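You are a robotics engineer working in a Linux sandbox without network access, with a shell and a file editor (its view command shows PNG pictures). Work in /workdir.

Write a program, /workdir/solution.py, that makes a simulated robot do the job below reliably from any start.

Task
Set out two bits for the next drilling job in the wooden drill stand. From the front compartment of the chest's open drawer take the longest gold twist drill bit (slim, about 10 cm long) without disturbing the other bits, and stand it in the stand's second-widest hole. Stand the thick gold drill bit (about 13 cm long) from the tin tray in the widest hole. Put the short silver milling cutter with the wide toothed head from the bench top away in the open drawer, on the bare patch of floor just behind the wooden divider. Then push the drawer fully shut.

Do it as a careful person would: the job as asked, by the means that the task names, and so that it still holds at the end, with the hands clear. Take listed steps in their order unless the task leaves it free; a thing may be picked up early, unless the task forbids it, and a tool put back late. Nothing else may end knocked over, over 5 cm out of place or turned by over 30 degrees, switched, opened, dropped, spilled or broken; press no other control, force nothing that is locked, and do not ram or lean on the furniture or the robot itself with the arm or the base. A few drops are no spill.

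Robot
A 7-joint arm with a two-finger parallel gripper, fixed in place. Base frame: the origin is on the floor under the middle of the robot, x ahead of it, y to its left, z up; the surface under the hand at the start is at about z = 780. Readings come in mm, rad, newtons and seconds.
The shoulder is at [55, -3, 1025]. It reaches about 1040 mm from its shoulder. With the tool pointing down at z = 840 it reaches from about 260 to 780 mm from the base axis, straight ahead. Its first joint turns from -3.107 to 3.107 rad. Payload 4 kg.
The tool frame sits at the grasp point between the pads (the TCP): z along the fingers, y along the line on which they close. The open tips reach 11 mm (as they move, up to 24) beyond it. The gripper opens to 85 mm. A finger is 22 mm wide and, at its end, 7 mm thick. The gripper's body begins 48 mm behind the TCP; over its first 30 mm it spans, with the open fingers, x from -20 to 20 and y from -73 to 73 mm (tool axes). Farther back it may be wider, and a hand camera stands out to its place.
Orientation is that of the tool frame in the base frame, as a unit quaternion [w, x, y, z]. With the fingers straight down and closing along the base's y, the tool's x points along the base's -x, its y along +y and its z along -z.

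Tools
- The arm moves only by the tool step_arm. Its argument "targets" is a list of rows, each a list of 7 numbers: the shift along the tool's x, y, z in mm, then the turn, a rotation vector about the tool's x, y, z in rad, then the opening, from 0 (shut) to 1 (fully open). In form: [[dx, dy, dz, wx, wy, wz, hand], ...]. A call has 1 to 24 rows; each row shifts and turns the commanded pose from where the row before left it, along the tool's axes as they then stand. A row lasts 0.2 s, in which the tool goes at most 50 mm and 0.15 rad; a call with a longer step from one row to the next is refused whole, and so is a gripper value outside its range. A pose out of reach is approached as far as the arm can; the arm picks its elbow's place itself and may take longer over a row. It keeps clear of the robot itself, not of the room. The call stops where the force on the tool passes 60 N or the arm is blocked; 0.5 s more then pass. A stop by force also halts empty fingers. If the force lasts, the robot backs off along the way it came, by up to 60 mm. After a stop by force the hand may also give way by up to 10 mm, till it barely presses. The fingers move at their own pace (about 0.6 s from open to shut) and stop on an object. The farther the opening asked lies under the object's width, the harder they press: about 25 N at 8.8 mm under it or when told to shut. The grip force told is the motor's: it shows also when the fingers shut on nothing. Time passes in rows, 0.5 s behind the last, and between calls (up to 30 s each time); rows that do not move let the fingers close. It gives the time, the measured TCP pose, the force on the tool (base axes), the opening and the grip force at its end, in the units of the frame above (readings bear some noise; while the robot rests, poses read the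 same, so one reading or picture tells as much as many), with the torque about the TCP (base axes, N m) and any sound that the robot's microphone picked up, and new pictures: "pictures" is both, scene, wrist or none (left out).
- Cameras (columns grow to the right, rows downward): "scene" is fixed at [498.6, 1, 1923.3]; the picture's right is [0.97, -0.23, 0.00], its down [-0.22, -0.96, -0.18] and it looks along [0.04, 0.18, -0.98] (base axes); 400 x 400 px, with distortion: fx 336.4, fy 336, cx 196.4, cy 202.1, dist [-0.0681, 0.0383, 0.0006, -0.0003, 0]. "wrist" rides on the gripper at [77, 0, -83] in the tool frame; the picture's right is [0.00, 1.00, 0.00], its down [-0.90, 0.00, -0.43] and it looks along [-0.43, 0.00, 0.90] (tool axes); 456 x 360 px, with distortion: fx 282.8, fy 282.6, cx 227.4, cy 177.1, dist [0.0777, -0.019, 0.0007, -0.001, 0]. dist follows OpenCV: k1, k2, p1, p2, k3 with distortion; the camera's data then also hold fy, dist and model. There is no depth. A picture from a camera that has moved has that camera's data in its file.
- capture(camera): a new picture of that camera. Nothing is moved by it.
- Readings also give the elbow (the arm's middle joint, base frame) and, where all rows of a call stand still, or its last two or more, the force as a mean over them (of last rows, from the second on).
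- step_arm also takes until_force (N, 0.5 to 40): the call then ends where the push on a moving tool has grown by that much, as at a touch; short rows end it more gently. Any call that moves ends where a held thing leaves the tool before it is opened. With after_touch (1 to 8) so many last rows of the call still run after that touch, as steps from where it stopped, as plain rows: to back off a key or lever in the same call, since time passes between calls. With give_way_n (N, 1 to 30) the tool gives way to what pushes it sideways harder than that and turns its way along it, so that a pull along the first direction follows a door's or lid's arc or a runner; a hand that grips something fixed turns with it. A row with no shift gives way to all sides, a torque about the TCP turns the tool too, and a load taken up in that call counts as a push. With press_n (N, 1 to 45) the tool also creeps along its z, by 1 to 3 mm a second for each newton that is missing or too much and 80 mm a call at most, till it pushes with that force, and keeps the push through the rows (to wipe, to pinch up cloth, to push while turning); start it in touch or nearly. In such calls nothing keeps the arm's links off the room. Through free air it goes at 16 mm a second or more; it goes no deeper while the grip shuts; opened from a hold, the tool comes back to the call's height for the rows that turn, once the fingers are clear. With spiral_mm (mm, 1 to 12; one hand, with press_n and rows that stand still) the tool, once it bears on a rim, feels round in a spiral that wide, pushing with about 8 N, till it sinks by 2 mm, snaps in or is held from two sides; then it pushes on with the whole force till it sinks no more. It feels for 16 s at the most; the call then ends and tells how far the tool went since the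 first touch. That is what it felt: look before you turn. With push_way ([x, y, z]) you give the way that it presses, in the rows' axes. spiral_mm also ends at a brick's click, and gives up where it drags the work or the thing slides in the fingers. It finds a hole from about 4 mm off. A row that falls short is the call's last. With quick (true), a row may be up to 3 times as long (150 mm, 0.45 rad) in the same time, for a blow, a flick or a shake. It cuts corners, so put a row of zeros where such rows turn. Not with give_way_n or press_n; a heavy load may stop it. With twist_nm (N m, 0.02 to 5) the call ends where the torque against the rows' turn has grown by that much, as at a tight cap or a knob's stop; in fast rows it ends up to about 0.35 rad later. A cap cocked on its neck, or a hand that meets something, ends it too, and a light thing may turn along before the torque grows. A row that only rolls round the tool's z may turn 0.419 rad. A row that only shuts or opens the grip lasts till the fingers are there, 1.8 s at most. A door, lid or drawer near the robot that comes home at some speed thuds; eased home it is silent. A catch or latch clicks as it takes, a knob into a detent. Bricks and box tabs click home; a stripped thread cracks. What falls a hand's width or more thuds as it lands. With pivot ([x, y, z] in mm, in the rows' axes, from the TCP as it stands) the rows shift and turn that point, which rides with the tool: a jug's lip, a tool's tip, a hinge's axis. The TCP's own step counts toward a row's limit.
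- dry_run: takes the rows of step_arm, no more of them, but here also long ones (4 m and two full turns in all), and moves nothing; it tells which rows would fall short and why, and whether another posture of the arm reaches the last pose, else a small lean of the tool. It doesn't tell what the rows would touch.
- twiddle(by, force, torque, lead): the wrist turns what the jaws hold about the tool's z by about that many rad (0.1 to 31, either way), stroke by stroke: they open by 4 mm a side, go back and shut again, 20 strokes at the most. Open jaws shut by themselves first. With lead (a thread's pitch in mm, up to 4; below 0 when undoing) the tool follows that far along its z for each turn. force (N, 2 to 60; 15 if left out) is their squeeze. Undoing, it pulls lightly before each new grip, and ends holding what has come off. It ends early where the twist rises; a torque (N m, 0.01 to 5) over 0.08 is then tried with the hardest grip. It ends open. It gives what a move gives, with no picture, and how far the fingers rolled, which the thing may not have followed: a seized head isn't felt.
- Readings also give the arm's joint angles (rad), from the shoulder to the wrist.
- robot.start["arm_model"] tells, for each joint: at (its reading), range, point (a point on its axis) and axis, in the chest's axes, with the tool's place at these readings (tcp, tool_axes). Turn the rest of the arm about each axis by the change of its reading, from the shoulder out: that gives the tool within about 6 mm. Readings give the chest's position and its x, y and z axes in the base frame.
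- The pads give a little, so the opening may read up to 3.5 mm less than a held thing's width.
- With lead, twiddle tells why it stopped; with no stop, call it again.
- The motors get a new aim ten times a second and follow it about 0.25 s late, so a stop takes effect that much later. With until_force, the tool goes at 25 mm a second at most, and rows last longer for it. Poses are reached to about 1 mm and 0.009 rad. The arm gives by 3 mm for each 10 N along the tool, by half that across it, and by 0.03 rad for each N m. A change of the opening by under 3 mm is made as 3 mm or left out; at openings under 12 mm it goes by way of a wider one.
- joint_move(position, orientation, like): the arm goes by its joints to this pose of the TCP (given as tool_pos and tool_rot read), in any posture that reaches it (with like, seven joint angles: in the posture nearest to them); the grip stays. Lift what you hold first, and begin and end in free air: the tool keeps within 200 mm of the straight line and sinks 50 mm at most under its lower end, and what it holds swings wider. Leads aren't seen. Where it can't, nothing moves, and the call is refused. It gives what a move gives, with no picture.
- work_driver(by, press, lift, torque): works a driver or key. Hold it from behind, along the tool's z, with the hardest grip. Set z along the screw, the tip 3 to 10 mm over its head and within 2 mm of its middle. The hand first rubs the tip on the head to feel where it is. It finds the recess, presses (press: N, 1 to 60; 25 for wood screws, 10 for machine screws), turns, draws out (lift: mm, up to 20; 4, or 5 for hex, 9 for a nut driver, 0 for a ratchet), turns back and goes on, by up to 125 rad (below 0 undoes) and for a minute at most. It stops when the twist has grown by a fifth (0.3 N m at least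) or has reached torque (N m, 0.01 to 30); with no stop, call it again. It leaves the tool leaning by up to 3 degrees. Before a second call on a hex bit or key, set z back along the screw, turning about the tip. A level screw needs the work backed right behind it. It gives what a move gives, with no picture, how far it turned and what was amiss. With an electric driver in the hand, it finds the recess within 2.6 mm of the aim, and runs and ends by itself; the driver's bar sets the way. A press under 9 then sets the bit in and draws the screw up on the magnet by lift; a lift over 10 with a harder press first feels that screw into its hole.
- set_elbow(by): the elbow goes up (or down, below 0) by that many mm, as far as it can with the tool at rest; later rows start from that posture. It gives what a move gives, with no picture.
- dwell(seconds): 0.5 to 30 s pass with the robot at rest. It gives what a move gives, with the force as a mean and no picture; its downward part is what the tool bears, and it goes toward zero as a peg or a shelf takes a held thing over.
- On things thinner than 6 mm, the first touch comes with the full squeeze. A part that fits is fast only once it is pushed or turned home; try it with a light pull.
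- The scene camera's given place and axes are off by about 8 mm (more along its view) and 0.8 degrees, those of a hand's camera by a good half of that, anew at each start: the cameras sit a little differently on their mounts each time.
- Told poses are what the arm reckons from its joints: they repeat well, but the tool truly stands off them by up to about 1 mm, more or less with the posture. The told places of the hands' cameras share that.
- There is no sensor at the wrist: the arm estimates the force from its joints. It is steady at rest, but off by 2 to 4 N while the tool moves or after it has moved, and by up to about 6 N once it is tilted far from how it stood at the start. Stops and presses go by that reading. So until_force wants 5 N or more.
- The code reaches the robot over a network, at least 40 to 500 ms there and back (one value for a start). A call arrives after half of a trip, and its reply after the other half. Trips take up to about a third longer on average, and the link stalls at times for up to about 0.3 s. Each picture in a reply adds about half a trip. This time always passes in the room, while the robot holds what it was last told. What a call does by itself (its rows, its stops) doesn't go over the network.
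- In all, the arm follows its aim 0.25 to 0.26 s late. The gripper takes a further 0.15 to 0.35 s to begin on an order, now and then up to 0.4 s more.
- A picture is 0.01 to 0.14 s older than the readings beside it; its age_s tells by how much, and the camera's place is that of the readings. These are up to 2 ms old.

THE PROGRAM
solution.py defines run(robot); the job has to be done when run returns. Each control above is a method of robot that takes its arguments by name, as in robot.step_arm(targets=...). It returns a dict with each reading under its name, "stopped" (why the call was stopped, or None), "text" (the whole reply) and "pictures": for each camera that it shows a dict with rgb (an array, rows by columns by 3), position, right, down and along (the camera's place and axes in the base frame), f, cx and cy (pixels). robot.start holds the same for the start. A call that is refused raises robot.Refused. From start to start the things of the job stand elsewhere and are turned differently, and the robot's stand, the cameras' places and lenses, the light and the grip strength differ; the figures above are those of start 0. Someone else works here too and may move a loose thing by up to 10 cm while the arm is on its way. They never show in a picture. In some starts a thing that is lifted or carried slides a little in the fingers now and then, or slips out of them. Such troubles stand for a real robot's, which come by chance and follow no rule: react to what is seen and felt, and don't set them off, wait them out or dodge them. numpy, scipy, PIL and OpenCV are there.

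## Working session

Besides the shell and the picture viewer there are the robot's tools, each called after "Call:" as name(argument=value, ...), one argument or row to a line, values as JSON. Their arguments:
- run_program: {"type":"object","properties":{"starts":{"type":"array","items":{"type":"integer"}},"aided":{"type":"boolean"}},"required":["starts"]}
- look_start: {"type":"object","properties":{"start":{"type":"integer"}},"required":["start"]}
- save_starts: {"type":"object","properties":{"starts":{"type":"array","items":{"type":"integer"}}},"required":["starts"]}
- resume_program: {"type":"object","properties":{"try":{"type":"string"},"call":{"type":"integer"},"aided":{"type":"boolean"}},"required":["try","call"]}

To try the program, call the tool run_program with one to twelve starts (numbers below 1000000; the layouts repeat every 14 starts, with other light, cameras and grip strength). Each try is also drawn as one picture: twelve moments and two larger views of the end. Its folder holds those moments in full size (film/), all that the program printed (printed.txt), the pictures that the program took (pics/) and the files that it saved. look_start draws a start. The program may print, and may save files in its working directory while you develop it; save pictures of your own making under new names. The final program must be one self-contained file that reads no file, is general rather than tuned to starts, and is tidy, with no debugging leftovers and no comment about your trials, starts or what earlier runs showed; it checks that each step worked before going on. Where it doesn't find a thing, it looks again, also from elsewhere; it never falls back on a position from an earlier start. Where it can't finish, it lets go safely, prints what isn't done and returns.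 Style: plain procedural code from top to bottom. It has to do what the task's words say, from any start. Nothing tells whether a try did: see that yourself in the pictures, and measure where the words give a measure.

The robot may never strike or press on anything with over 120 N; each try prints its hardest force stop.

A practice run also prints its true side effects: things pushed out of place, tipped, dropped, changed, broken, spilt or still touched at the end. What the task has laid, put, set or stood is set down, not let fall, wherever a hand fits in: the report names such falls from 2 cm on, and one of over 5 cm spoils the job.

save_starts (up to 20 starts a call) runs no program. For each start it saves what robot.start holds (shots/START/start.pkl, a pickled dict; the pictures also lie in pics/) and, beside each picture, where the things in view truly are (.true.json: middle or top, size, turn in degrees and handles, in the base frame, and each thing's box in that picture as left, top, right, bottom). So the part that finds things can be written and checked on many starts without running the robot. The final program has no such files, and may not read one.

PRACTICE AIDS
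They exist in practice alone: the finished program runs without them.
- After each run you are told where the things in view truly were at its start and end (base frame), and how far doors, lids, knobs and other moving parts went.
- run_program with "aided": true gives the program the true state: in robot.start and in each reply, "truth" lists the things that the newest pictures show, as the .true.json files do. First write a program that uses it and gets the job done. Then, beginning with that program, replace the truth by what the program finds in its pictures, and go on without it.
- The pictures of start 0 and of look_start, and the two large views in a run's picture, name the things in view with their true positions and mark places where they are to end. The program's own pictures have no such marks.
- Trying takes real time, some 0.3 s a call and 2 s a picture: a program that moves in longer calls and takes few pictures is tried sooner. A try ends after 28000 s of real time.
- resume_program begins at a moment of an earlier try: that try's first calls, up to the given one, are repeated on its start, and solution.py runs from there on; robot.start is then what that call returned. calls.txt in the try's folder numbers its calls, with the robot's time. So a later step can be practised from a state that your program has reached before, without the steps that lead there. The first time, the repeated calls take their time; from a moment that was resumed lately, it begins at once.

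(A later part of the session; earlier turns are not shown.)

Call:
run_program(
  starts=[7034,4211,308,7,7020,7004,7058,7064],
)

```text
start 7034: the program ran to its end; ended at 277 s after 140 calls; force stops 0; side effects: none; picture: runs/048_start7034/film.png
truly, at the start (base frame, mm): 6.8 mm twist drill bit middle [556.0, 211.0, 1015.0], turned -42.0 degrees; 8 mm hole of the drill stand top [360.0, 418.0, 790.0], turned 169.0 degrees; used 10 mm twist drill bit middle [584.0, -162.0, 789.0], turned -84.0 degrees; 10 mm hole of the drill stand top [330.0, 423.0, 790.0], turned 169.0 degrees; T-slot mill middle [409.0, 100.0, 788.0], turned 100.0 degrees; drill drawer back compartment top [672.0, 122.0, 1005.0], turned -90.0 degrees; drill drawer middle [639.0, 150.0, 1051.0], slid to 232.0 (shut 0.0, open 285.0); countersink middle [598.0, 37.0, 1008.0], turned -1.0 degrees; thread tap middle [593.0, 55.0, 1007.0], turned 9.0 degrees; spotting drill middle [567.0, 87.0, 1009.0], turned -1.0 degrees; centre drill middle [599.0, 50.0, 1007.0], turned 5.0 degrees; thread tap middle [592.0, 65.0, 1007.0], turned 9.0 degrees; countersink middle [598.0, 61.0, 1007.0], turned 9.0 degrees; stub drill bit middle [560.0, 112.0, 1013.0], turned 7.0 degrees; wooden cap middle [618.0, 62.0, 1017.0], turned 34.0 degrees; countersink middle [600.0, 75.0, 1007.0], turned 7.0 degrees
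truly, at the end (base frame, mm): 6.8 mm twist drill bit middle [364.0, 421.0, 837.0], turned -60.0 degrees; 8 mm hole of the drill stand top [363.0, 422.0, 790.0], turned 167.0 degrees; used 10 mm twist drill bit middle [334.0, 429.0, 856.0], turned 170.0 degrees; 10 mm hole of the drill stand top [334.0, 429.0, 790.0], turned 167.0 degrees; drill drawer middle [871.0, 150.0, 1051.0], slid to 0.0 (shut 0.0, open 285.0); hand tool drawer middle [871.0, 150.0, 1198.0], slid to 0.0 (shut 0.0, open 285.0); ear defenders middle [900.0, 150.0, 1346.0], turned -75.0 degrees; odds and ends drawer middle [869.0, 150.0, 874.0], slid to 0.0 (shut 0.0, open 285.0); centre punch middle [600.0, 20.0, 785.0], turned -22.0 degrees; left eye shield middle [754.0, -223.0, 995.0], turned to -0.0 degrees (shut 0.0, open 95.0); digital caliper middle [620.0, 445.0, 784.0], turned -90.0 degrees
truly, parts that move: drill drawer slides from 0 (shut) to 285 (open) mm: 232 at the start, 0 to 232 on the way, 0 at the end; parts scale tare button slides from 0 (shut) to 2 (open) mm: -0 at the start, -0 to -0 on the way, -0 at the end; caliper slider slides from 0 (shut) to 140 (open) mm: 0 at the start, 0 to 0 on the way, 0 at the end; left eye shield turns from 0 (shut) to 95 (open) degrees: -0 at the start, -0 to -0 on the way, -0 at the end; left tool rest slides from 0 (shut) to 14 (open) mm: 0 at the start, 0 to 0 on the way, 0 at the end; hand tool drawer slides from 0 (shut) to 285 (open) mm: 0 at the start, 0 to 0 on the way, 0 at the end; odds and ends drawer slides from 0 (shut) to 285 (open) mm: 0 at the start, 0 to 0 on the way, 0 at the end
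A try failed because the hole is not to be made out.
Done.

start 4211: the program ran to its end; ended at 294 s after 135 calls; force stops 0; side effects: none; picture: runs/048_start4211/film.png
truly, at the start (base frame, mm): 8 mm hole of the drill stand top [430.0, 370.0, 790.0], turned -90.0 degrees; used 10 mm twist drill bit middle [634.0, -162.0, 789.0], turned -84.0 degrees; 10 mm hole of the drill stand top [430.0, 340.0, 790.0], turned -90.0 degrees; T-slot mill middle [480.0, 85.0, 788.0], turned -121.0 degrees; drill drawer back compartment top [722.0, 122.0, 1005.0], turned -90.0 degrees; drill drawer middle [689.0, 150.0, 1051.0], slid to 232.0 (shut 0.0, open 285.0); stub drill bit middle [610.0, 112.0, 1013.0], turned 7.0 degrees; spotting drill middle [617.0, 87.0, 1009.0], turned -1.0 degrees; thread tap middle [642.0, 65.0, 1007.0], turned 9.0 degrees; countersink middle [648.0, 38.0, 1008.0], turned -1.0 degrees; centre drill middle [636.0, 96.0, 1008.0], turned 2.0 degrees; centre drill middle [649.0, 50.0, 1007.0], turned 5.0 degrees; countersink middle [648.0, 61.0, 1007.0], turned 9.0 degrees; countersink middle [650.0, 75.0, 1007.0], turned 8.0 degrees; corner rounding mill middle [618.0, 159.0, 1012.0], turned 11.0 degrees; wooden cap middle [668.0, 62.0, 1017.0], turned 34.0 degrees
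truly, at the end (base frame, mm): 6.8 mm twist drill bit middle [431.0, 371.0, 837.0], turned -180.0 degrees; 8 mm hole of the drill stand top [432.0, 371.0, 790.0], turned -89.0 degrees; used 10 mm twist drill bit middle [433.0, 341.0, 856.0], turned -95.0 degrees; 10 mm hole of the drill stand top [433.0, 341.0, 790.0], turned -89.0 degrees; drill drawer middle [921.0, 150.0, 1051.0], slid to 0.0 (shut 0.0, open 285.0); hand tool drawer middle [921.0, 150.0, 1198.0], slid to 0.0 (shut 0.0, open 285.0); ear defenders middle [950.0, 150.0, 1346.0], turned -75.0 degrees; odds and ends drawer middle [919.0, 150.0, 874.0], slid to 0.0 (shut 0.0, open 285.0); centre punch middle [650.0, 20.0, 785.0], turned -22.0 degrees; left eye shield middle [804.0, -223.0, 995.0], turned to -0.0 degrees (shut 0.0, open 95.0); digital caliper middle [669.0, 445.0, 784.0], turned -90.0 degrees
truly, parts that move: drill drawer slides from 0 (shut) to 285 (open) mm: 232 at the start, -0 to 232 on the way, 0 at the end; parts scale tare button slides from 0 (shut) to 2 (open) mm: -0 at the start, -0 to -0 on the way, -0 at the end; caliper slider slides from 0 (shut) to 140 (open) mm: 0 at the start, 0 to 0 on the way, 0 at the end; left eye shield turns from 0 (shut) to 95 (open) degrees: -0 at the start, -0 to -0 on the way, -0 at the end; left tool rest slides from 0 (shut) to 14 (open) mm: 0 at the start, 0 to 0 on the way, 0 at the end; left tool rest knob turns from 0 (shut) to 90 (open) degrees: 0 at the start, 0 to 0 on the way, 0 at the end; hand tool drawer slides from 0 (shut) to 285 (open) mm: 0 at the start, 0 to 0 on the way, 0 at the end; odds and ends drawer slides from 0 (shut) to 285 (open) mm: 0 at the start, 0 to 0 on the way, 0 at the end
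Done.

start 308: the program ran to its end; ended at 269 s after 123 calls; force stops 0; side effects: none; picture: runs/048_start308/film.png
truly, at the start (base frame, mm): 6.8 mm twist drill bit middle [556.0, 261.0, 1015.0], turned -42.0 degrees; 8 mm hole of the drill stand top [402.0, 415.0, 790.0], turned -77.0 degrees; used 10 mm twist drill bit middle [584.0, -112.0, 789.0], turned -84.0 degrees; 10 mm hole of the drill stand top [408.0, 385.0, 790.0], turned -77.0 degrees; T-slot mill middle [337.0, 145.0, 788.0], turned -55.0 degrees; drill drawer middle [639.0, 200.0, 1051.0], slid to 232.0 (shut 0.0, open 285.0); 3.5 mm twist drill bit middle [566.0, 265.0, 1007.0], turned 10.0 degrees; 3.5 mm twist drill bit middle [566.0, 250.0, 1007.0], turned 11.0 degrees; 9 mm twist drill bit middle [573.0, 289.0, 1015.0], turned -22.0 degrees; corner rounding mill middle [568.0, 209.0, 1012.0], turned 11.0 degrees; 5.5 mm twist drill bit middle [568.0, 284.0, 1008.0], turned 9.0 degrees; 5.5 mm twist drill bit middle [570.0, 279.0, 1008.0], turned 9.0 degrees; 5 mm twist drill bit middle [567.0, 307.0, 1007.0], turned 1.0 degrees; 3.5 mm twist drill bit middle [570.0, 270.0, 1007.0], turned 9.0 degrees; 5.5 mm twist drill bit middle [569.0, 300.0, 1008.0], turned 4.0 degrees; 4.5 mm twist drill bit middle [568.0, 316.0, 1007.0], turned 1.0 degrees
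truly, at the end (base frame, mm): 6.8 mm twist drill bit middle [402.0, 417.0, 837.0], turned 153.0 degrees; 8 mm hole of the drill stand top [404.0, 416.0, 790.0], turned -77.0 degrees; used 10 mm twist drill bit middle [411.0, 387.0, 856.0], turned -80.0 degrees; 10 mm hole of the drill stand top [411.0, 387.0, 790.0], turned -77.0 degrees; drill drawer middle [871.0, 200.0, 1051.0], slid to 0.0 (shut 0.0, open 285.0); hand tool drawer middle [871.0, 200.0, 1198.0], slid to 0.0 (shut 0.0, open 285.0); ear defenders middle [900.0, 200.0, 1346.0], turned -75.0 degrees; odds and ends drawer middle [869.0, 200.0, 874.0], slid to 0.0 (shut 0.0, open 285.0); centre punch middle [600.0, 70.0, 785.0], turned -22.0 degrees; left eye shield middle [754.0, -173.0, 995.0], turned to -0.0 degrees (shut 0.0, open 95.0); digital caliper middle [619.0, 495.0, 784.0], turned -90.0 degrees
truly, parts that move: drill drawer slides from 0 (shut) to 285 (open) mm: 232 at the start, -0 to 232 on the way, 0 at the end; caliper slider slides from 0 (shut) to 140 (open) mm: 0 at the start, 0 to 0 on the way, 0 at the end; left eye shield turns from 0 (shut) to 95 (open) degrees: -0 at the start, -0 to -0 on the way, -0 at the end; left tool rest slides from 0 (shut) to 14 (open) mm: 0 at the start, 0 to 0 on the way, 0 at the end; left tool rest knob turns from 0 (shut) to 90 (open) degrees: 0 at the start, 0 to 0 on the way, 0 at the end; 3-7 mm drill case lid turns from 0 (shut) to 150 (open) degrees: -0 at the start, -0 to -0 on the way, -0 at the end; 3-8 mm drill case lid turns from 0 (shut) to 150 (open) degrees: -0 at the start, -0 to -0 on the way, -0 at the end; hand tool drawer slides from 0 (shut) to 285 (open) mm: 0 at the start, 0 to 0 on the way, 0 at the end
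Done.

start 7: the program ran to its end; ended at 269 s after 124 calls; force stops 0; side effects: none; picture: runs/048_start7/film.png
truly, at the start (base frame, mm): 8 mm hole of the drill stand top [368.0, 350.0, 790.0], turned -90.0 degrees; used 10 mm twist drill bit middle [584.0, -162.0, 789.0], turned -84.0 degrees; 10 mm hole of the drill stand top [368.0, 320.0, 790.0], turned -90.0 degrees; T-slot mill middle [309.0, 73.0, 788.0], turned 85.0 degrees; drill drawer back compartment top [672.0, 122.0, 1005.0], turned -90.0 degrees; drill drawer middle [639.0, 150.0, 1051.0], slid to 232.0 (shut 0.0, open 285.0); stub drill bit middle [560.0, 112.0, 1013.0], turned 7.0 degrees; spotting drill middle [567.0, 87.0, 1009.0], turned -1.0 degrees; thread tap middle [592.0, 65.0, 1007.0], turned 9.0 degrees; centre drill middle [586.0, 96.0, 1008.0], turned 2.0 degrees; countersink middle [598.0, 37.0, 1008.0], turned -1.0 degrees; centre drill middle [599.0, 50.0, 1007.0], turned 5.0 degrees; corner rounding mill middle [568.0, 159.0, 1012.0], turned 11.0 degrees; countersink middle [600.0, 75.0, 1007.0], turned 7.0 degrees; wooden cap middle [618.0, 62.0, 1017.0], turned 34.0 degrees; end mill middle [580.0, 175.0, 1010.0], turned 10.0 degrees
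truly, at the end (base frame, mm): 6.8 mm twist drill bit middle [371.0, 349.0, 837.0], turned -46.0 degrees; 8 mm hole of the drill stand top [370.0, 350.0, 790.0], turned -89.0 degrees; used 10 mm twist drill bit middle [370.0, 320.0, 856.0], turned -87.0 degrees; 10 mm hole of the drill stand top [370.0, 320.0, 790.0], turned -89.0 degrees; drill drawer middle [871.0, 150.0, 1051.0], slid to 0.0 (shut 0.0, open 285.0); hand tool drawer middle [871.0, 150.0, 1198.0], slid to 0.0 (shut 0.0, open 285.0); ear defenders middle [900.0, 150.0, 1346.0], turned -75.0 degrees; odds and ends drawer middle [869.0, 150.0, 874.0], slid to 0.0 (shut 0.0, open 285.0); centre punch middle [600.0, 20.0, 785.0], turned -22.0 degrees; left eye shield middle [754.0, -223.0, 995.0], turned to -0.0 degrees (shut 0.0, open 95.0); digital caliper middle [620.0, 445.0, 784.0], turned -90.0 degrees
truly, parts that move: drill drawer slides from 0 (shut) to 285 (open) mm: 232 at the start, -0 to 232 on the way, 0 at the end; caliper slider slides from 0 (shut) to 140 (open) mm: 0 at the start, 0 to 0 on the way, 0 at the end; parts scale tare button slides from 0 (shut) to 2 (open) mm: -0 at the start, -0 to -0 on the way, -0 at the end; left eye shield turns from 0 (shut) to 95 (open) degrees: -0 at the start, -0 to -0 on the way, -0 at the end; left tool rest slides from 0 (shut) to 14 (open) mm: 0 at the start, 0 to 0 on the way, 0 at the end; left tool rest knob turns from 0 (shut) to 90 (open) degrees: 0 at the start, 0 to 0 on the way, 0 at the end; hand tool drawer slides from 0 (shut) to 285 (open) mm: 0 at the start, 0 to 0 on the way, 0 at the end; odds and ends drawer slides from 0 (shut) to 285 (open) mm: 0 at the start, 0 to 0 on the way, 0 at the end
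Done.

start 7020: the program ran to its end; ended at 263 s after 123 calls; force stops 0; side effects: none; picture: runs/048_start7020/film.png
truly, at the start (base frame, mm): 6.8 mm twist drill bit middle [556.0, 211.0, 1015.0], turned -42.0 degrees; 8 mm hole of the drill stand top [360.0, 418.0, 790.0], turned 169.0 degrees; used 10 mm twist drill bit middle [584.0, -162.0, 789.0], turned -84.0 degrees; 10 mm hole of the drill stand top [330.0, 423.0, 790.0], turned 169.0 degrees; T-slot mill middle [409.0, 100.0, 788.0], turned 100.0 degrees; drill drawer middle [639.0, 150.0, 1051.0], slid to 232.0 (shut 0.0, open 285.0); 4.5 mm twist drill bit middle [568.0, 266.0, 1007.0], turned 1.0 degrees; 5.5 mm twist drill bit middle [569.0, 250.0, 1008.0], turned 4.0 degrees; 9 mm twist drill bit middle [573.0, 239.0, 1015.0], turned -22.0 degrees; 5.5 mm twist drill bit middle [568.0, 234.0, 1008.0], turned 9.0 degrees; 5.5 mm twist drill bit middle [570.0, 228.0, 1008.0], turned 9.0 degrees; 3.5 mm twist drill bit middle [566.0, 215.0, 1007.0], turned 10.0 degrees; 3.5 mm twist drill bit middle [570.0, 219.0, 1007.0], turned 9.0 degrees; 3.5 mm twist drill bit middle [566.0, 200.0, 1007.0], turned 11.0 degrees; 4 mm twist drill bit middle [585.0, 226.0, 1007.0], turned 9.0 degrees; corner rounding mill middle [568.0, 159.0, 1012.0], turned 11.0 degrees
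truly, at the end (base frame, mm): 6.8 mm twist drill bit middle [363.0, 422.0, 837.0], turned 3.0 degrees; 8 mm hole of the drill stand top [362.0, 422.0, 790.0], turned 167.0 degrees; used 10 mm twist drill bit middle [332.0, 429.0, 856.0], turned 167.0 degrees; 10 mm hole of the drill stand top [332.0, 429.0, 790.0], turned 167.0 degrees; drill drawer middle [871.0, 150.0, 1051.0], slid to 0.0 (shut 0.0, open 285.0); hand tool drawer middle [871.0, 150.0, 1198.0], slid to 0.0 (shut 0.0, open 285.0); ear defenders middle [900.0, 150.0, 1346.0], turned -75.0 degrees; odds and ends drawer middle [869.0, 150.0, 874.0], slid to 0.0 (shut 0.0, open 285.0); centre punch middle [600.0, 20.0, 785.0], turned -22.0 degrees; left eye shield middle [754.0, -223.0, 995.0], turned to -0.0 degrees (shut 0.0, open 95.0); digital caliper middle [620.0, 445.0, 784.0], turned -90.0 degrees
truly, parts that move: drill drawer slides from 0 (shut) to 285 (open) mm: 232 at the start, -0 to 232 on the way, 0 at the end; parts scale tare button slides from 0 (shut) to 2 (open) mm: -0 at the start, -0 to -0 on the way, -0 at the end; caliper slider slides from 0 (shut) to 140 (open) mm: 0 at the start, 0 to 0 on the way, 0 at the end; left eye shield turns from 0 (shut) to 95 (open) degrees: -0 at the start, -0 to -0 on the way, -0 at the end; left tool rest slides from 0 (shut) to 14 (open) mm: 0 at the start, 0 to 0 on the way, 0 at the end; left tool rest knob turns from 0 (shut) to 90 (open) degrees: 0 at the start, 0 to 0 on the way, 0 at the end; 3-7 mm drill case lid turns from 0 (shut) to 150 (open) degrees: -0 at the start, -0 to -0 on the way, -0 at the end; 3-8 mm drill case lid turns from 0 (shut) to 150 (open) degrees: -0 at the start, -0 to -0 on the way, -0 at the end
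Done.

start 7004: the program ran to its end; ended at 280 s after 125 calls; force stops 0; side effects: none; picture: runs/048_start7004/film.png
truly, at the start (base frame, mm): 6.8 mm twist drill bit middle [556.0, 261.0, 1015.0], turned -42.0 degrees; used 10 mm twist drill bit middle [584.0, -112.0, 789.0], turned -84.0 degrees; T-slot mill middle [417.0, 162.0, 788.0], turned -113.0 degrees; drill drawer middle [639.0, 200.0, 1051.0], slid to 232.0 (shut 0.0, open 285.0)
truly, at the end (base frame, mm): 6.8 mm twist drill bit middle [351.0, 469.0, 837.0], turned -175.0 degrees; 8 mm hole of the drill stand top [352.0, 469.0, 790.0], turned 171.0 degrees; used 10 mm twist drill bit middle [323.0, 473.0, 856.0], turned 171.0 degrees; 10 mm hole of the drill stand top [323.0, 473.0, 790.0], turned 171.0 degrees; drill drawer middle [871.0, 200.0, 1051.0], slid to 0.0 (shut 0.0, open 285.0); hand tool drawer middle [871.0, 200.0, 1198.0], slid to 0.0 (shut 0.0, open 285.0); ear defenders middle [900.0, 200.0, 1346.0], turned -75.0 degrees; odds and ends drawer middle [869.0, 200.0, 874.0], slid to 0.0 (shut 0.0, open 285.0); centre punch middle [600.0, 70.0, 785.0], turned -22.0 degrees; left eye shield middle [754.0, -173.0, 995.0], turned to -0.0 degrees (shut 0.0, open 95.0); digital caliper middle [620.0, 495.0, 784.0], turned -90.0 degrees
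truly, parts that move: drill drawer slides from 0 (shut) to 285 (open) mm: 232 at the start, -0 to 232 on the way, 0 at the end; parts scale tare button slides from 0 (shut) to 2 (open) mm: -0 at the start, -0 to -0 on the way, -0 at the end; caliper slider slides from 0 (shut) to 140 (open) mm: 0 at the start, 0 to 0 on the way, 0 at the end; hand tool drawer slides from 0 (shut) to 285 (open) mm: 0 at the start, 0 to 0 on the way, 0 at the end; left eye shield turns from 0 (shut) to 95 (open) degrees: -0 at the start, -0 to -0 on the way, -0 at the end; left tool rest slides from 0 (shut) to 14 (open) mm: 0 at the start, 0 to 0 on the way, 0 at the end; left tool rest knob turns from 0 (shut) to 90 (open) degrees: 0 at the start, 0 to 0 on the way, 0 at the end; grinding wheels turns from 0 (shut) to 360 (open) degrees: 0 at the start, 0 to 0 on the way, 0 at the end
Done.

start 7058: the program ran to its end; ended at 277 s after 130 calls; force stops 0; side effects: none; picture: runs/048_start7058/film.png
truly, at the start (base frame, mm): 6.8 mm twist drill bit middle [556.0, 261.0, 1015.0], turned -42.0 degrees; 8 mm hole of the drill stand top [355.0, 482.0, 790.0], turned 128.0 degrees; used 10 mm twist drill bit middle [584.0, -112.0, 789.0], turned -84.0 degrees; 10 mm hole of the drill stand top [336.0, 505.0, 790.0], turned 128.0 degrees; T-slot mill middle [412.0, 132.0, 788.0], turned 137.0 degrees; drill drawer back compartment top [672.0, 172.0, 1005.0], turned -90.0 degrees; drill drawer middle [639.0, 200.0, 1051.0], slid to 232.0 (shut 0.0, open 285.0); spotting drill middle [548.0, 126.0, 1009.0], turned 4.0 degrees; 3 mm twist drill bit middle [544.0, 196.0, 1009.0], turned 11.0 degrees; stub drill bit middle [560.0, 162.0, 1013.0], turned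 7.0 degrees; steel dowel pin middle [543.0, 85.0, 1008.0], turned -3.0 degrees; centre finder middle [547.0, 91.0, 1007.0], turned -7.0 degrees; 4 mm twist drill bit middle [557.0, 186.0, 1010.0], turned 22.0 degrees; thread tap middle [556.0, 96.0, 1010.0], turned -4.0 degrees; end mill middle [562.0, 115.0, 1007.0], turned 8.0 degrees; spotting drill middle [567.0, 137.0, 1009.0], turned -1.0 degrees
truly, at the end (base frame, mm): 8 mm hole of the drill stand top [357.0, 488.0, 790.0], turned 125.0 degrees; used 10 mm twist drill bit middle [339.0, 512.0, 856.0], turned 125.0 degrees; 10 mm hole of the drill stand top [339.0, 512.0, 790.0], turned 125.0 degrees; drill drawer middle [871.0, 200.0, 1051.0], slid to 0.0 (shut 0.0, open 285.0); hand tool drawer middle [871.0, 200.0, 1198.0], slid to 0.0 (shut 0.0, open 285.0); ear defenders middle [900.0, 200.0, 1346.0], turned -75.0 degrees; odds and ends drawer middle [869.0, 200.0, 874.0], slid to 0.0 (shut 0.0, open 285.0); centre punch middle [600.0, 70.0, 785.0], turned -22.0 degrees; left eye shield middle [754.0, -173.0, 995.0], turned to -0.0 degrees (shut 0.0, open 95.0); digital caliper middle [619.0, 495.0, 784.0], turned -90.0 degrees
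truly, parts that move: drill drawer slides from 0 (shut) to 285 (open) mm: 232 at the start, -0 to 232 on the way, 0 at the end; parts scale tare button slides from 0 (shut) to 2 (open) mm: -0 at the start, -0 to -0 on the way, -0 at the end; caliper slider slides from 0 (shut) to 140 (open) mm: 0 at the start, 0 to 0 on the way, 0 at the end; left eye shield turns from 0 (shut) to 95 (open) degrees: -0 at the start, -0 to -0 on the way, -0 at the end; left tool rest slides from 0 (shut) to 14 (open) mm: 0 at the start, 0 to 0 on the way, 0 at the end; left tool rest knob turns from 0 (shut) to 90 (open) degrees: 0 at the start, 0 to 0 on the way, 0 at the end; hand tool drawer slides from 0 (shut) to 285 (open) mm: 0 at the start, 0 to 0 on the way, 0 at the end; odds and ends drawer slides from 0 (shut) to 285 (open) mm: 0 at the start, 0 to 0 on the way, 0 at the end
Done.

start 7064: the program ran to its end; ended at 261 s after 125 calls; force stops 0; side effects: none; picture: runs/048_start7064/film.png
truly, at the start (base frame, mm): 6.8 mm twist drill bit middle [606.0, 211.0, 1015.0], turned -42.0 degrees; 8 mm hole of the drill stand top [418.0, 384.0, 790.0], turned -150.0 degrees; used 10 mm twist drill bit middle [634.0, -162.0, 789.0], turned -84.0 degrees; 10 mm hole of the drill stand top [392.0, 369.0, 790.0], turned -150.0 degrees; T-slot mill middle [422.0, 94.0, 788.0], turned 25.0 degrees; drill drawer back compartment top [722.0, 122.0, 1005.0], turned -90.0 degrees; drill drawer middle [689.0, 150.0, 1051.0], slid to 232.0 (shut 0.0, open 285.0); 3 mm twist drill bit middle [594.0, 145.0, 1009.0], turned 11.0 degrees; stub drill bit middle [610.0, 112.0, 1013.0], turned 7.0 degrees; 4 mm twist drill bit middle [607.0, 136.0, 1010.0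], turned 22.0 degrees; 3 mm twist drill bit middle [605.0, 183.0, 1006.0], turned 11.0 degrees; corner rounding mill middle [618.0, 159.0, 1012.0], turned 11.0 degrees; reamer middle [616.0, 128.0, 1008.0], turned 15.0 degrees; 3.5 mm twist drill bit middle [616.0, 199.0, 1007.0], turned 11.0 degrees; 3.5 mm twist drill bit middle [616.0, 215.0, 1007.0], turned 10.0 degrees; end mill middle [630.0, 175.0, 1010.0], turned 10.0 degrees
truly, at the end (base frame, mm): 6.8 mm twist drill bit middle [423.0, 389.0, 837.0], turned -20.0 degrees; 8 mm hole of the drill stand top [421.0, 389.0, 790.0], turned -151.0 degrees; used 10 mm twist drill bit middle [395.0, 375.0, 856.0], turned -148.0 degrees; 10 mm hole of the drill stand top [395.0, 375.0, 790.0], turned -151.0 degrees; drill drawer middle [921.0, 150.0, 1051.0], slid to 0.0 (shut 0.0, open 285.0); hand tool drawer middle [921.0, 150.0, 1198.0], slid to 0.0 (shut 0.0, open 285.0); ear defenders middle [950.0, 150.0, 1346.0], turned -75.0 degrees; odds and ends drawer middle [919.0, 150.0, 874.0], slid to 0.0 (shut 0.0, open 285.0); centre punch middle [650.0, 20.0, 785.0], turned -22.0 degrees; left eye shield middle [804.0, -223.0, 995.0], turned to -0.0 degrees (shut 0.0, open 95.0); digital caliper middle [670.0, 445.0, 784.0], turned -90.0 degrees
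truly, parts that move: drill drawer slides from 0 (shut) to 285 (open) mm: 232 at the start, -0 to 232 on the way, 0 at the end; parts scale tare button slides from 0 (shut) to 2 (open) mm: -0 at the start, -0 to -0 on the way, -0 at the end; caliper slider slides from 0 (shut) to 140 (open) mm: 0 at the start, 0 to 0 on the way, 0 at the end; left eye shield turns from 0 (shut) to 95 (open) degrees: -0 at the start, -0 to -0 on the way, -0 at the end; left tool rest slides from 0 (shut) to 14 (open) mm: 0 at the start, 0 to 0 on the way, 0 at the end; left tool rest knob turns from 0 (shut) to 90 (open) degrees: 0 at the start, 0 to 0 on the way, 0 at the end; hand tool drawer slides from 0 (shut) to 285 (open) mm: 0 at the start, 0 to 0 on the way, 0 at the end; odds and ends drawer slides from 0 (shut) to 285 (open) mm: 0 at the start, 0 to 0 on the way, 0 at the end
Done.
```

```bash
cd /workdir; ls; ls dev | head -100; grep -n hole runs/048_start7034/debug.txt | head -30
```

```text
__pycache__
dev
pics
runs
shots
solution.py
start0
tab.py
a1.py
a2.py
a3.py
ba.py
base0.py
build.sh
cal.py
cam.py
cands.pkl
cor.pkl
cor2.pkl
dbg.py
dist.py
e1.py
final.py
final_v1.py
final_v2.py
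fing.py
holds.pkl
kin.py
lay.py
mont.py
o.sh
off.py
p0_head.py
p1_arm.py
p2_see.py
p3_find.py
p4_job.py
plane.py
show.py
sum.py
t.py
t0.py
t1.py
t10.py
t11.py
t12.py
t13.py
t14.py
t15.py
t16.py
t17.py
t18.py
t19.py
t2.py
t20.py
t21.py
t22.py
t23.py
t24.py
t25.py
t26.py
t27.py
t28.py
t3.py
t30.py
t31.py
t32.py
t33.py
t34.py
t35.py
t36.py
t37.py
t38.py
t39.py
t4.py
t40.py
t41.py
t5.py
t6.py
t7.py
t8.py
t9.py
t_route.py
t_st.py
tmp.png
tmp2.png
x1.py
x2.py
x3.py
x4.py
x5.py
zoom.py
19:   68 hole [ 2.24 -3.26] 3.78 0.62 0.71 [ 2.5 -3.5]
20:   70 hole [ 2.45 -3.3 ] 3.85 0.71 0.94 [ 2.  -3.5]
25:   80 hole [ 1.09 -0.88] 4.1 0.79 0.93 [ 1. -1.]
45:  150 hole [ 1.57 -2.62] 5.1 0.58 0.9 [ 3.  -2.5]
46:  152 hole [ 2.77 -2.69] 4.04 0.5 0.94 [ 2.5 -3. ]
47:  154 hole [ 2.21 -2.68] 4.57 0.5 0.95 [ 2.  -2.5]
48:  156 hole [ 2.62 -2.6 ] 4.41 0.5 0.96 [ 2.5 -2.5]
49:A try failed because the hole is not to be made out.
53:  172 hole [ 1.71 -2.56] 4.97 0.79 0.98 [ 1.5 -2. ]
54:  174 hole [ 1.44 -2.39] 5.04 0.75 0.97 [ 1.5 -2. ]
59:  184 hole [ 1.78 -0.22] 5.13 0.88 0.98 [1.5 0.5]
```

```bash
cd /workdir; cat dev/final.py; python3 dev/final.py; wc solution.py
```

```text
import re
parts=['p0_head.py','p1_arm.py','p2_see.py','p3_find.py','p4_job.py']
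text='\n\n\n'.join(open('/workdir/dev/'+p).read().strip('\n') for p in parts)+'\n'
text=''.join(l for l in text.splitlines(True) if not re.match(r'\s*(DEBUG|TRUE)\(',l))
open('/workdir/solution.py','w').write(text)
compile(text,'solution.py','exec'); print(len(text.splitlines()),'lines')
1635 lines
 1635 10436 76241 solution.py
```

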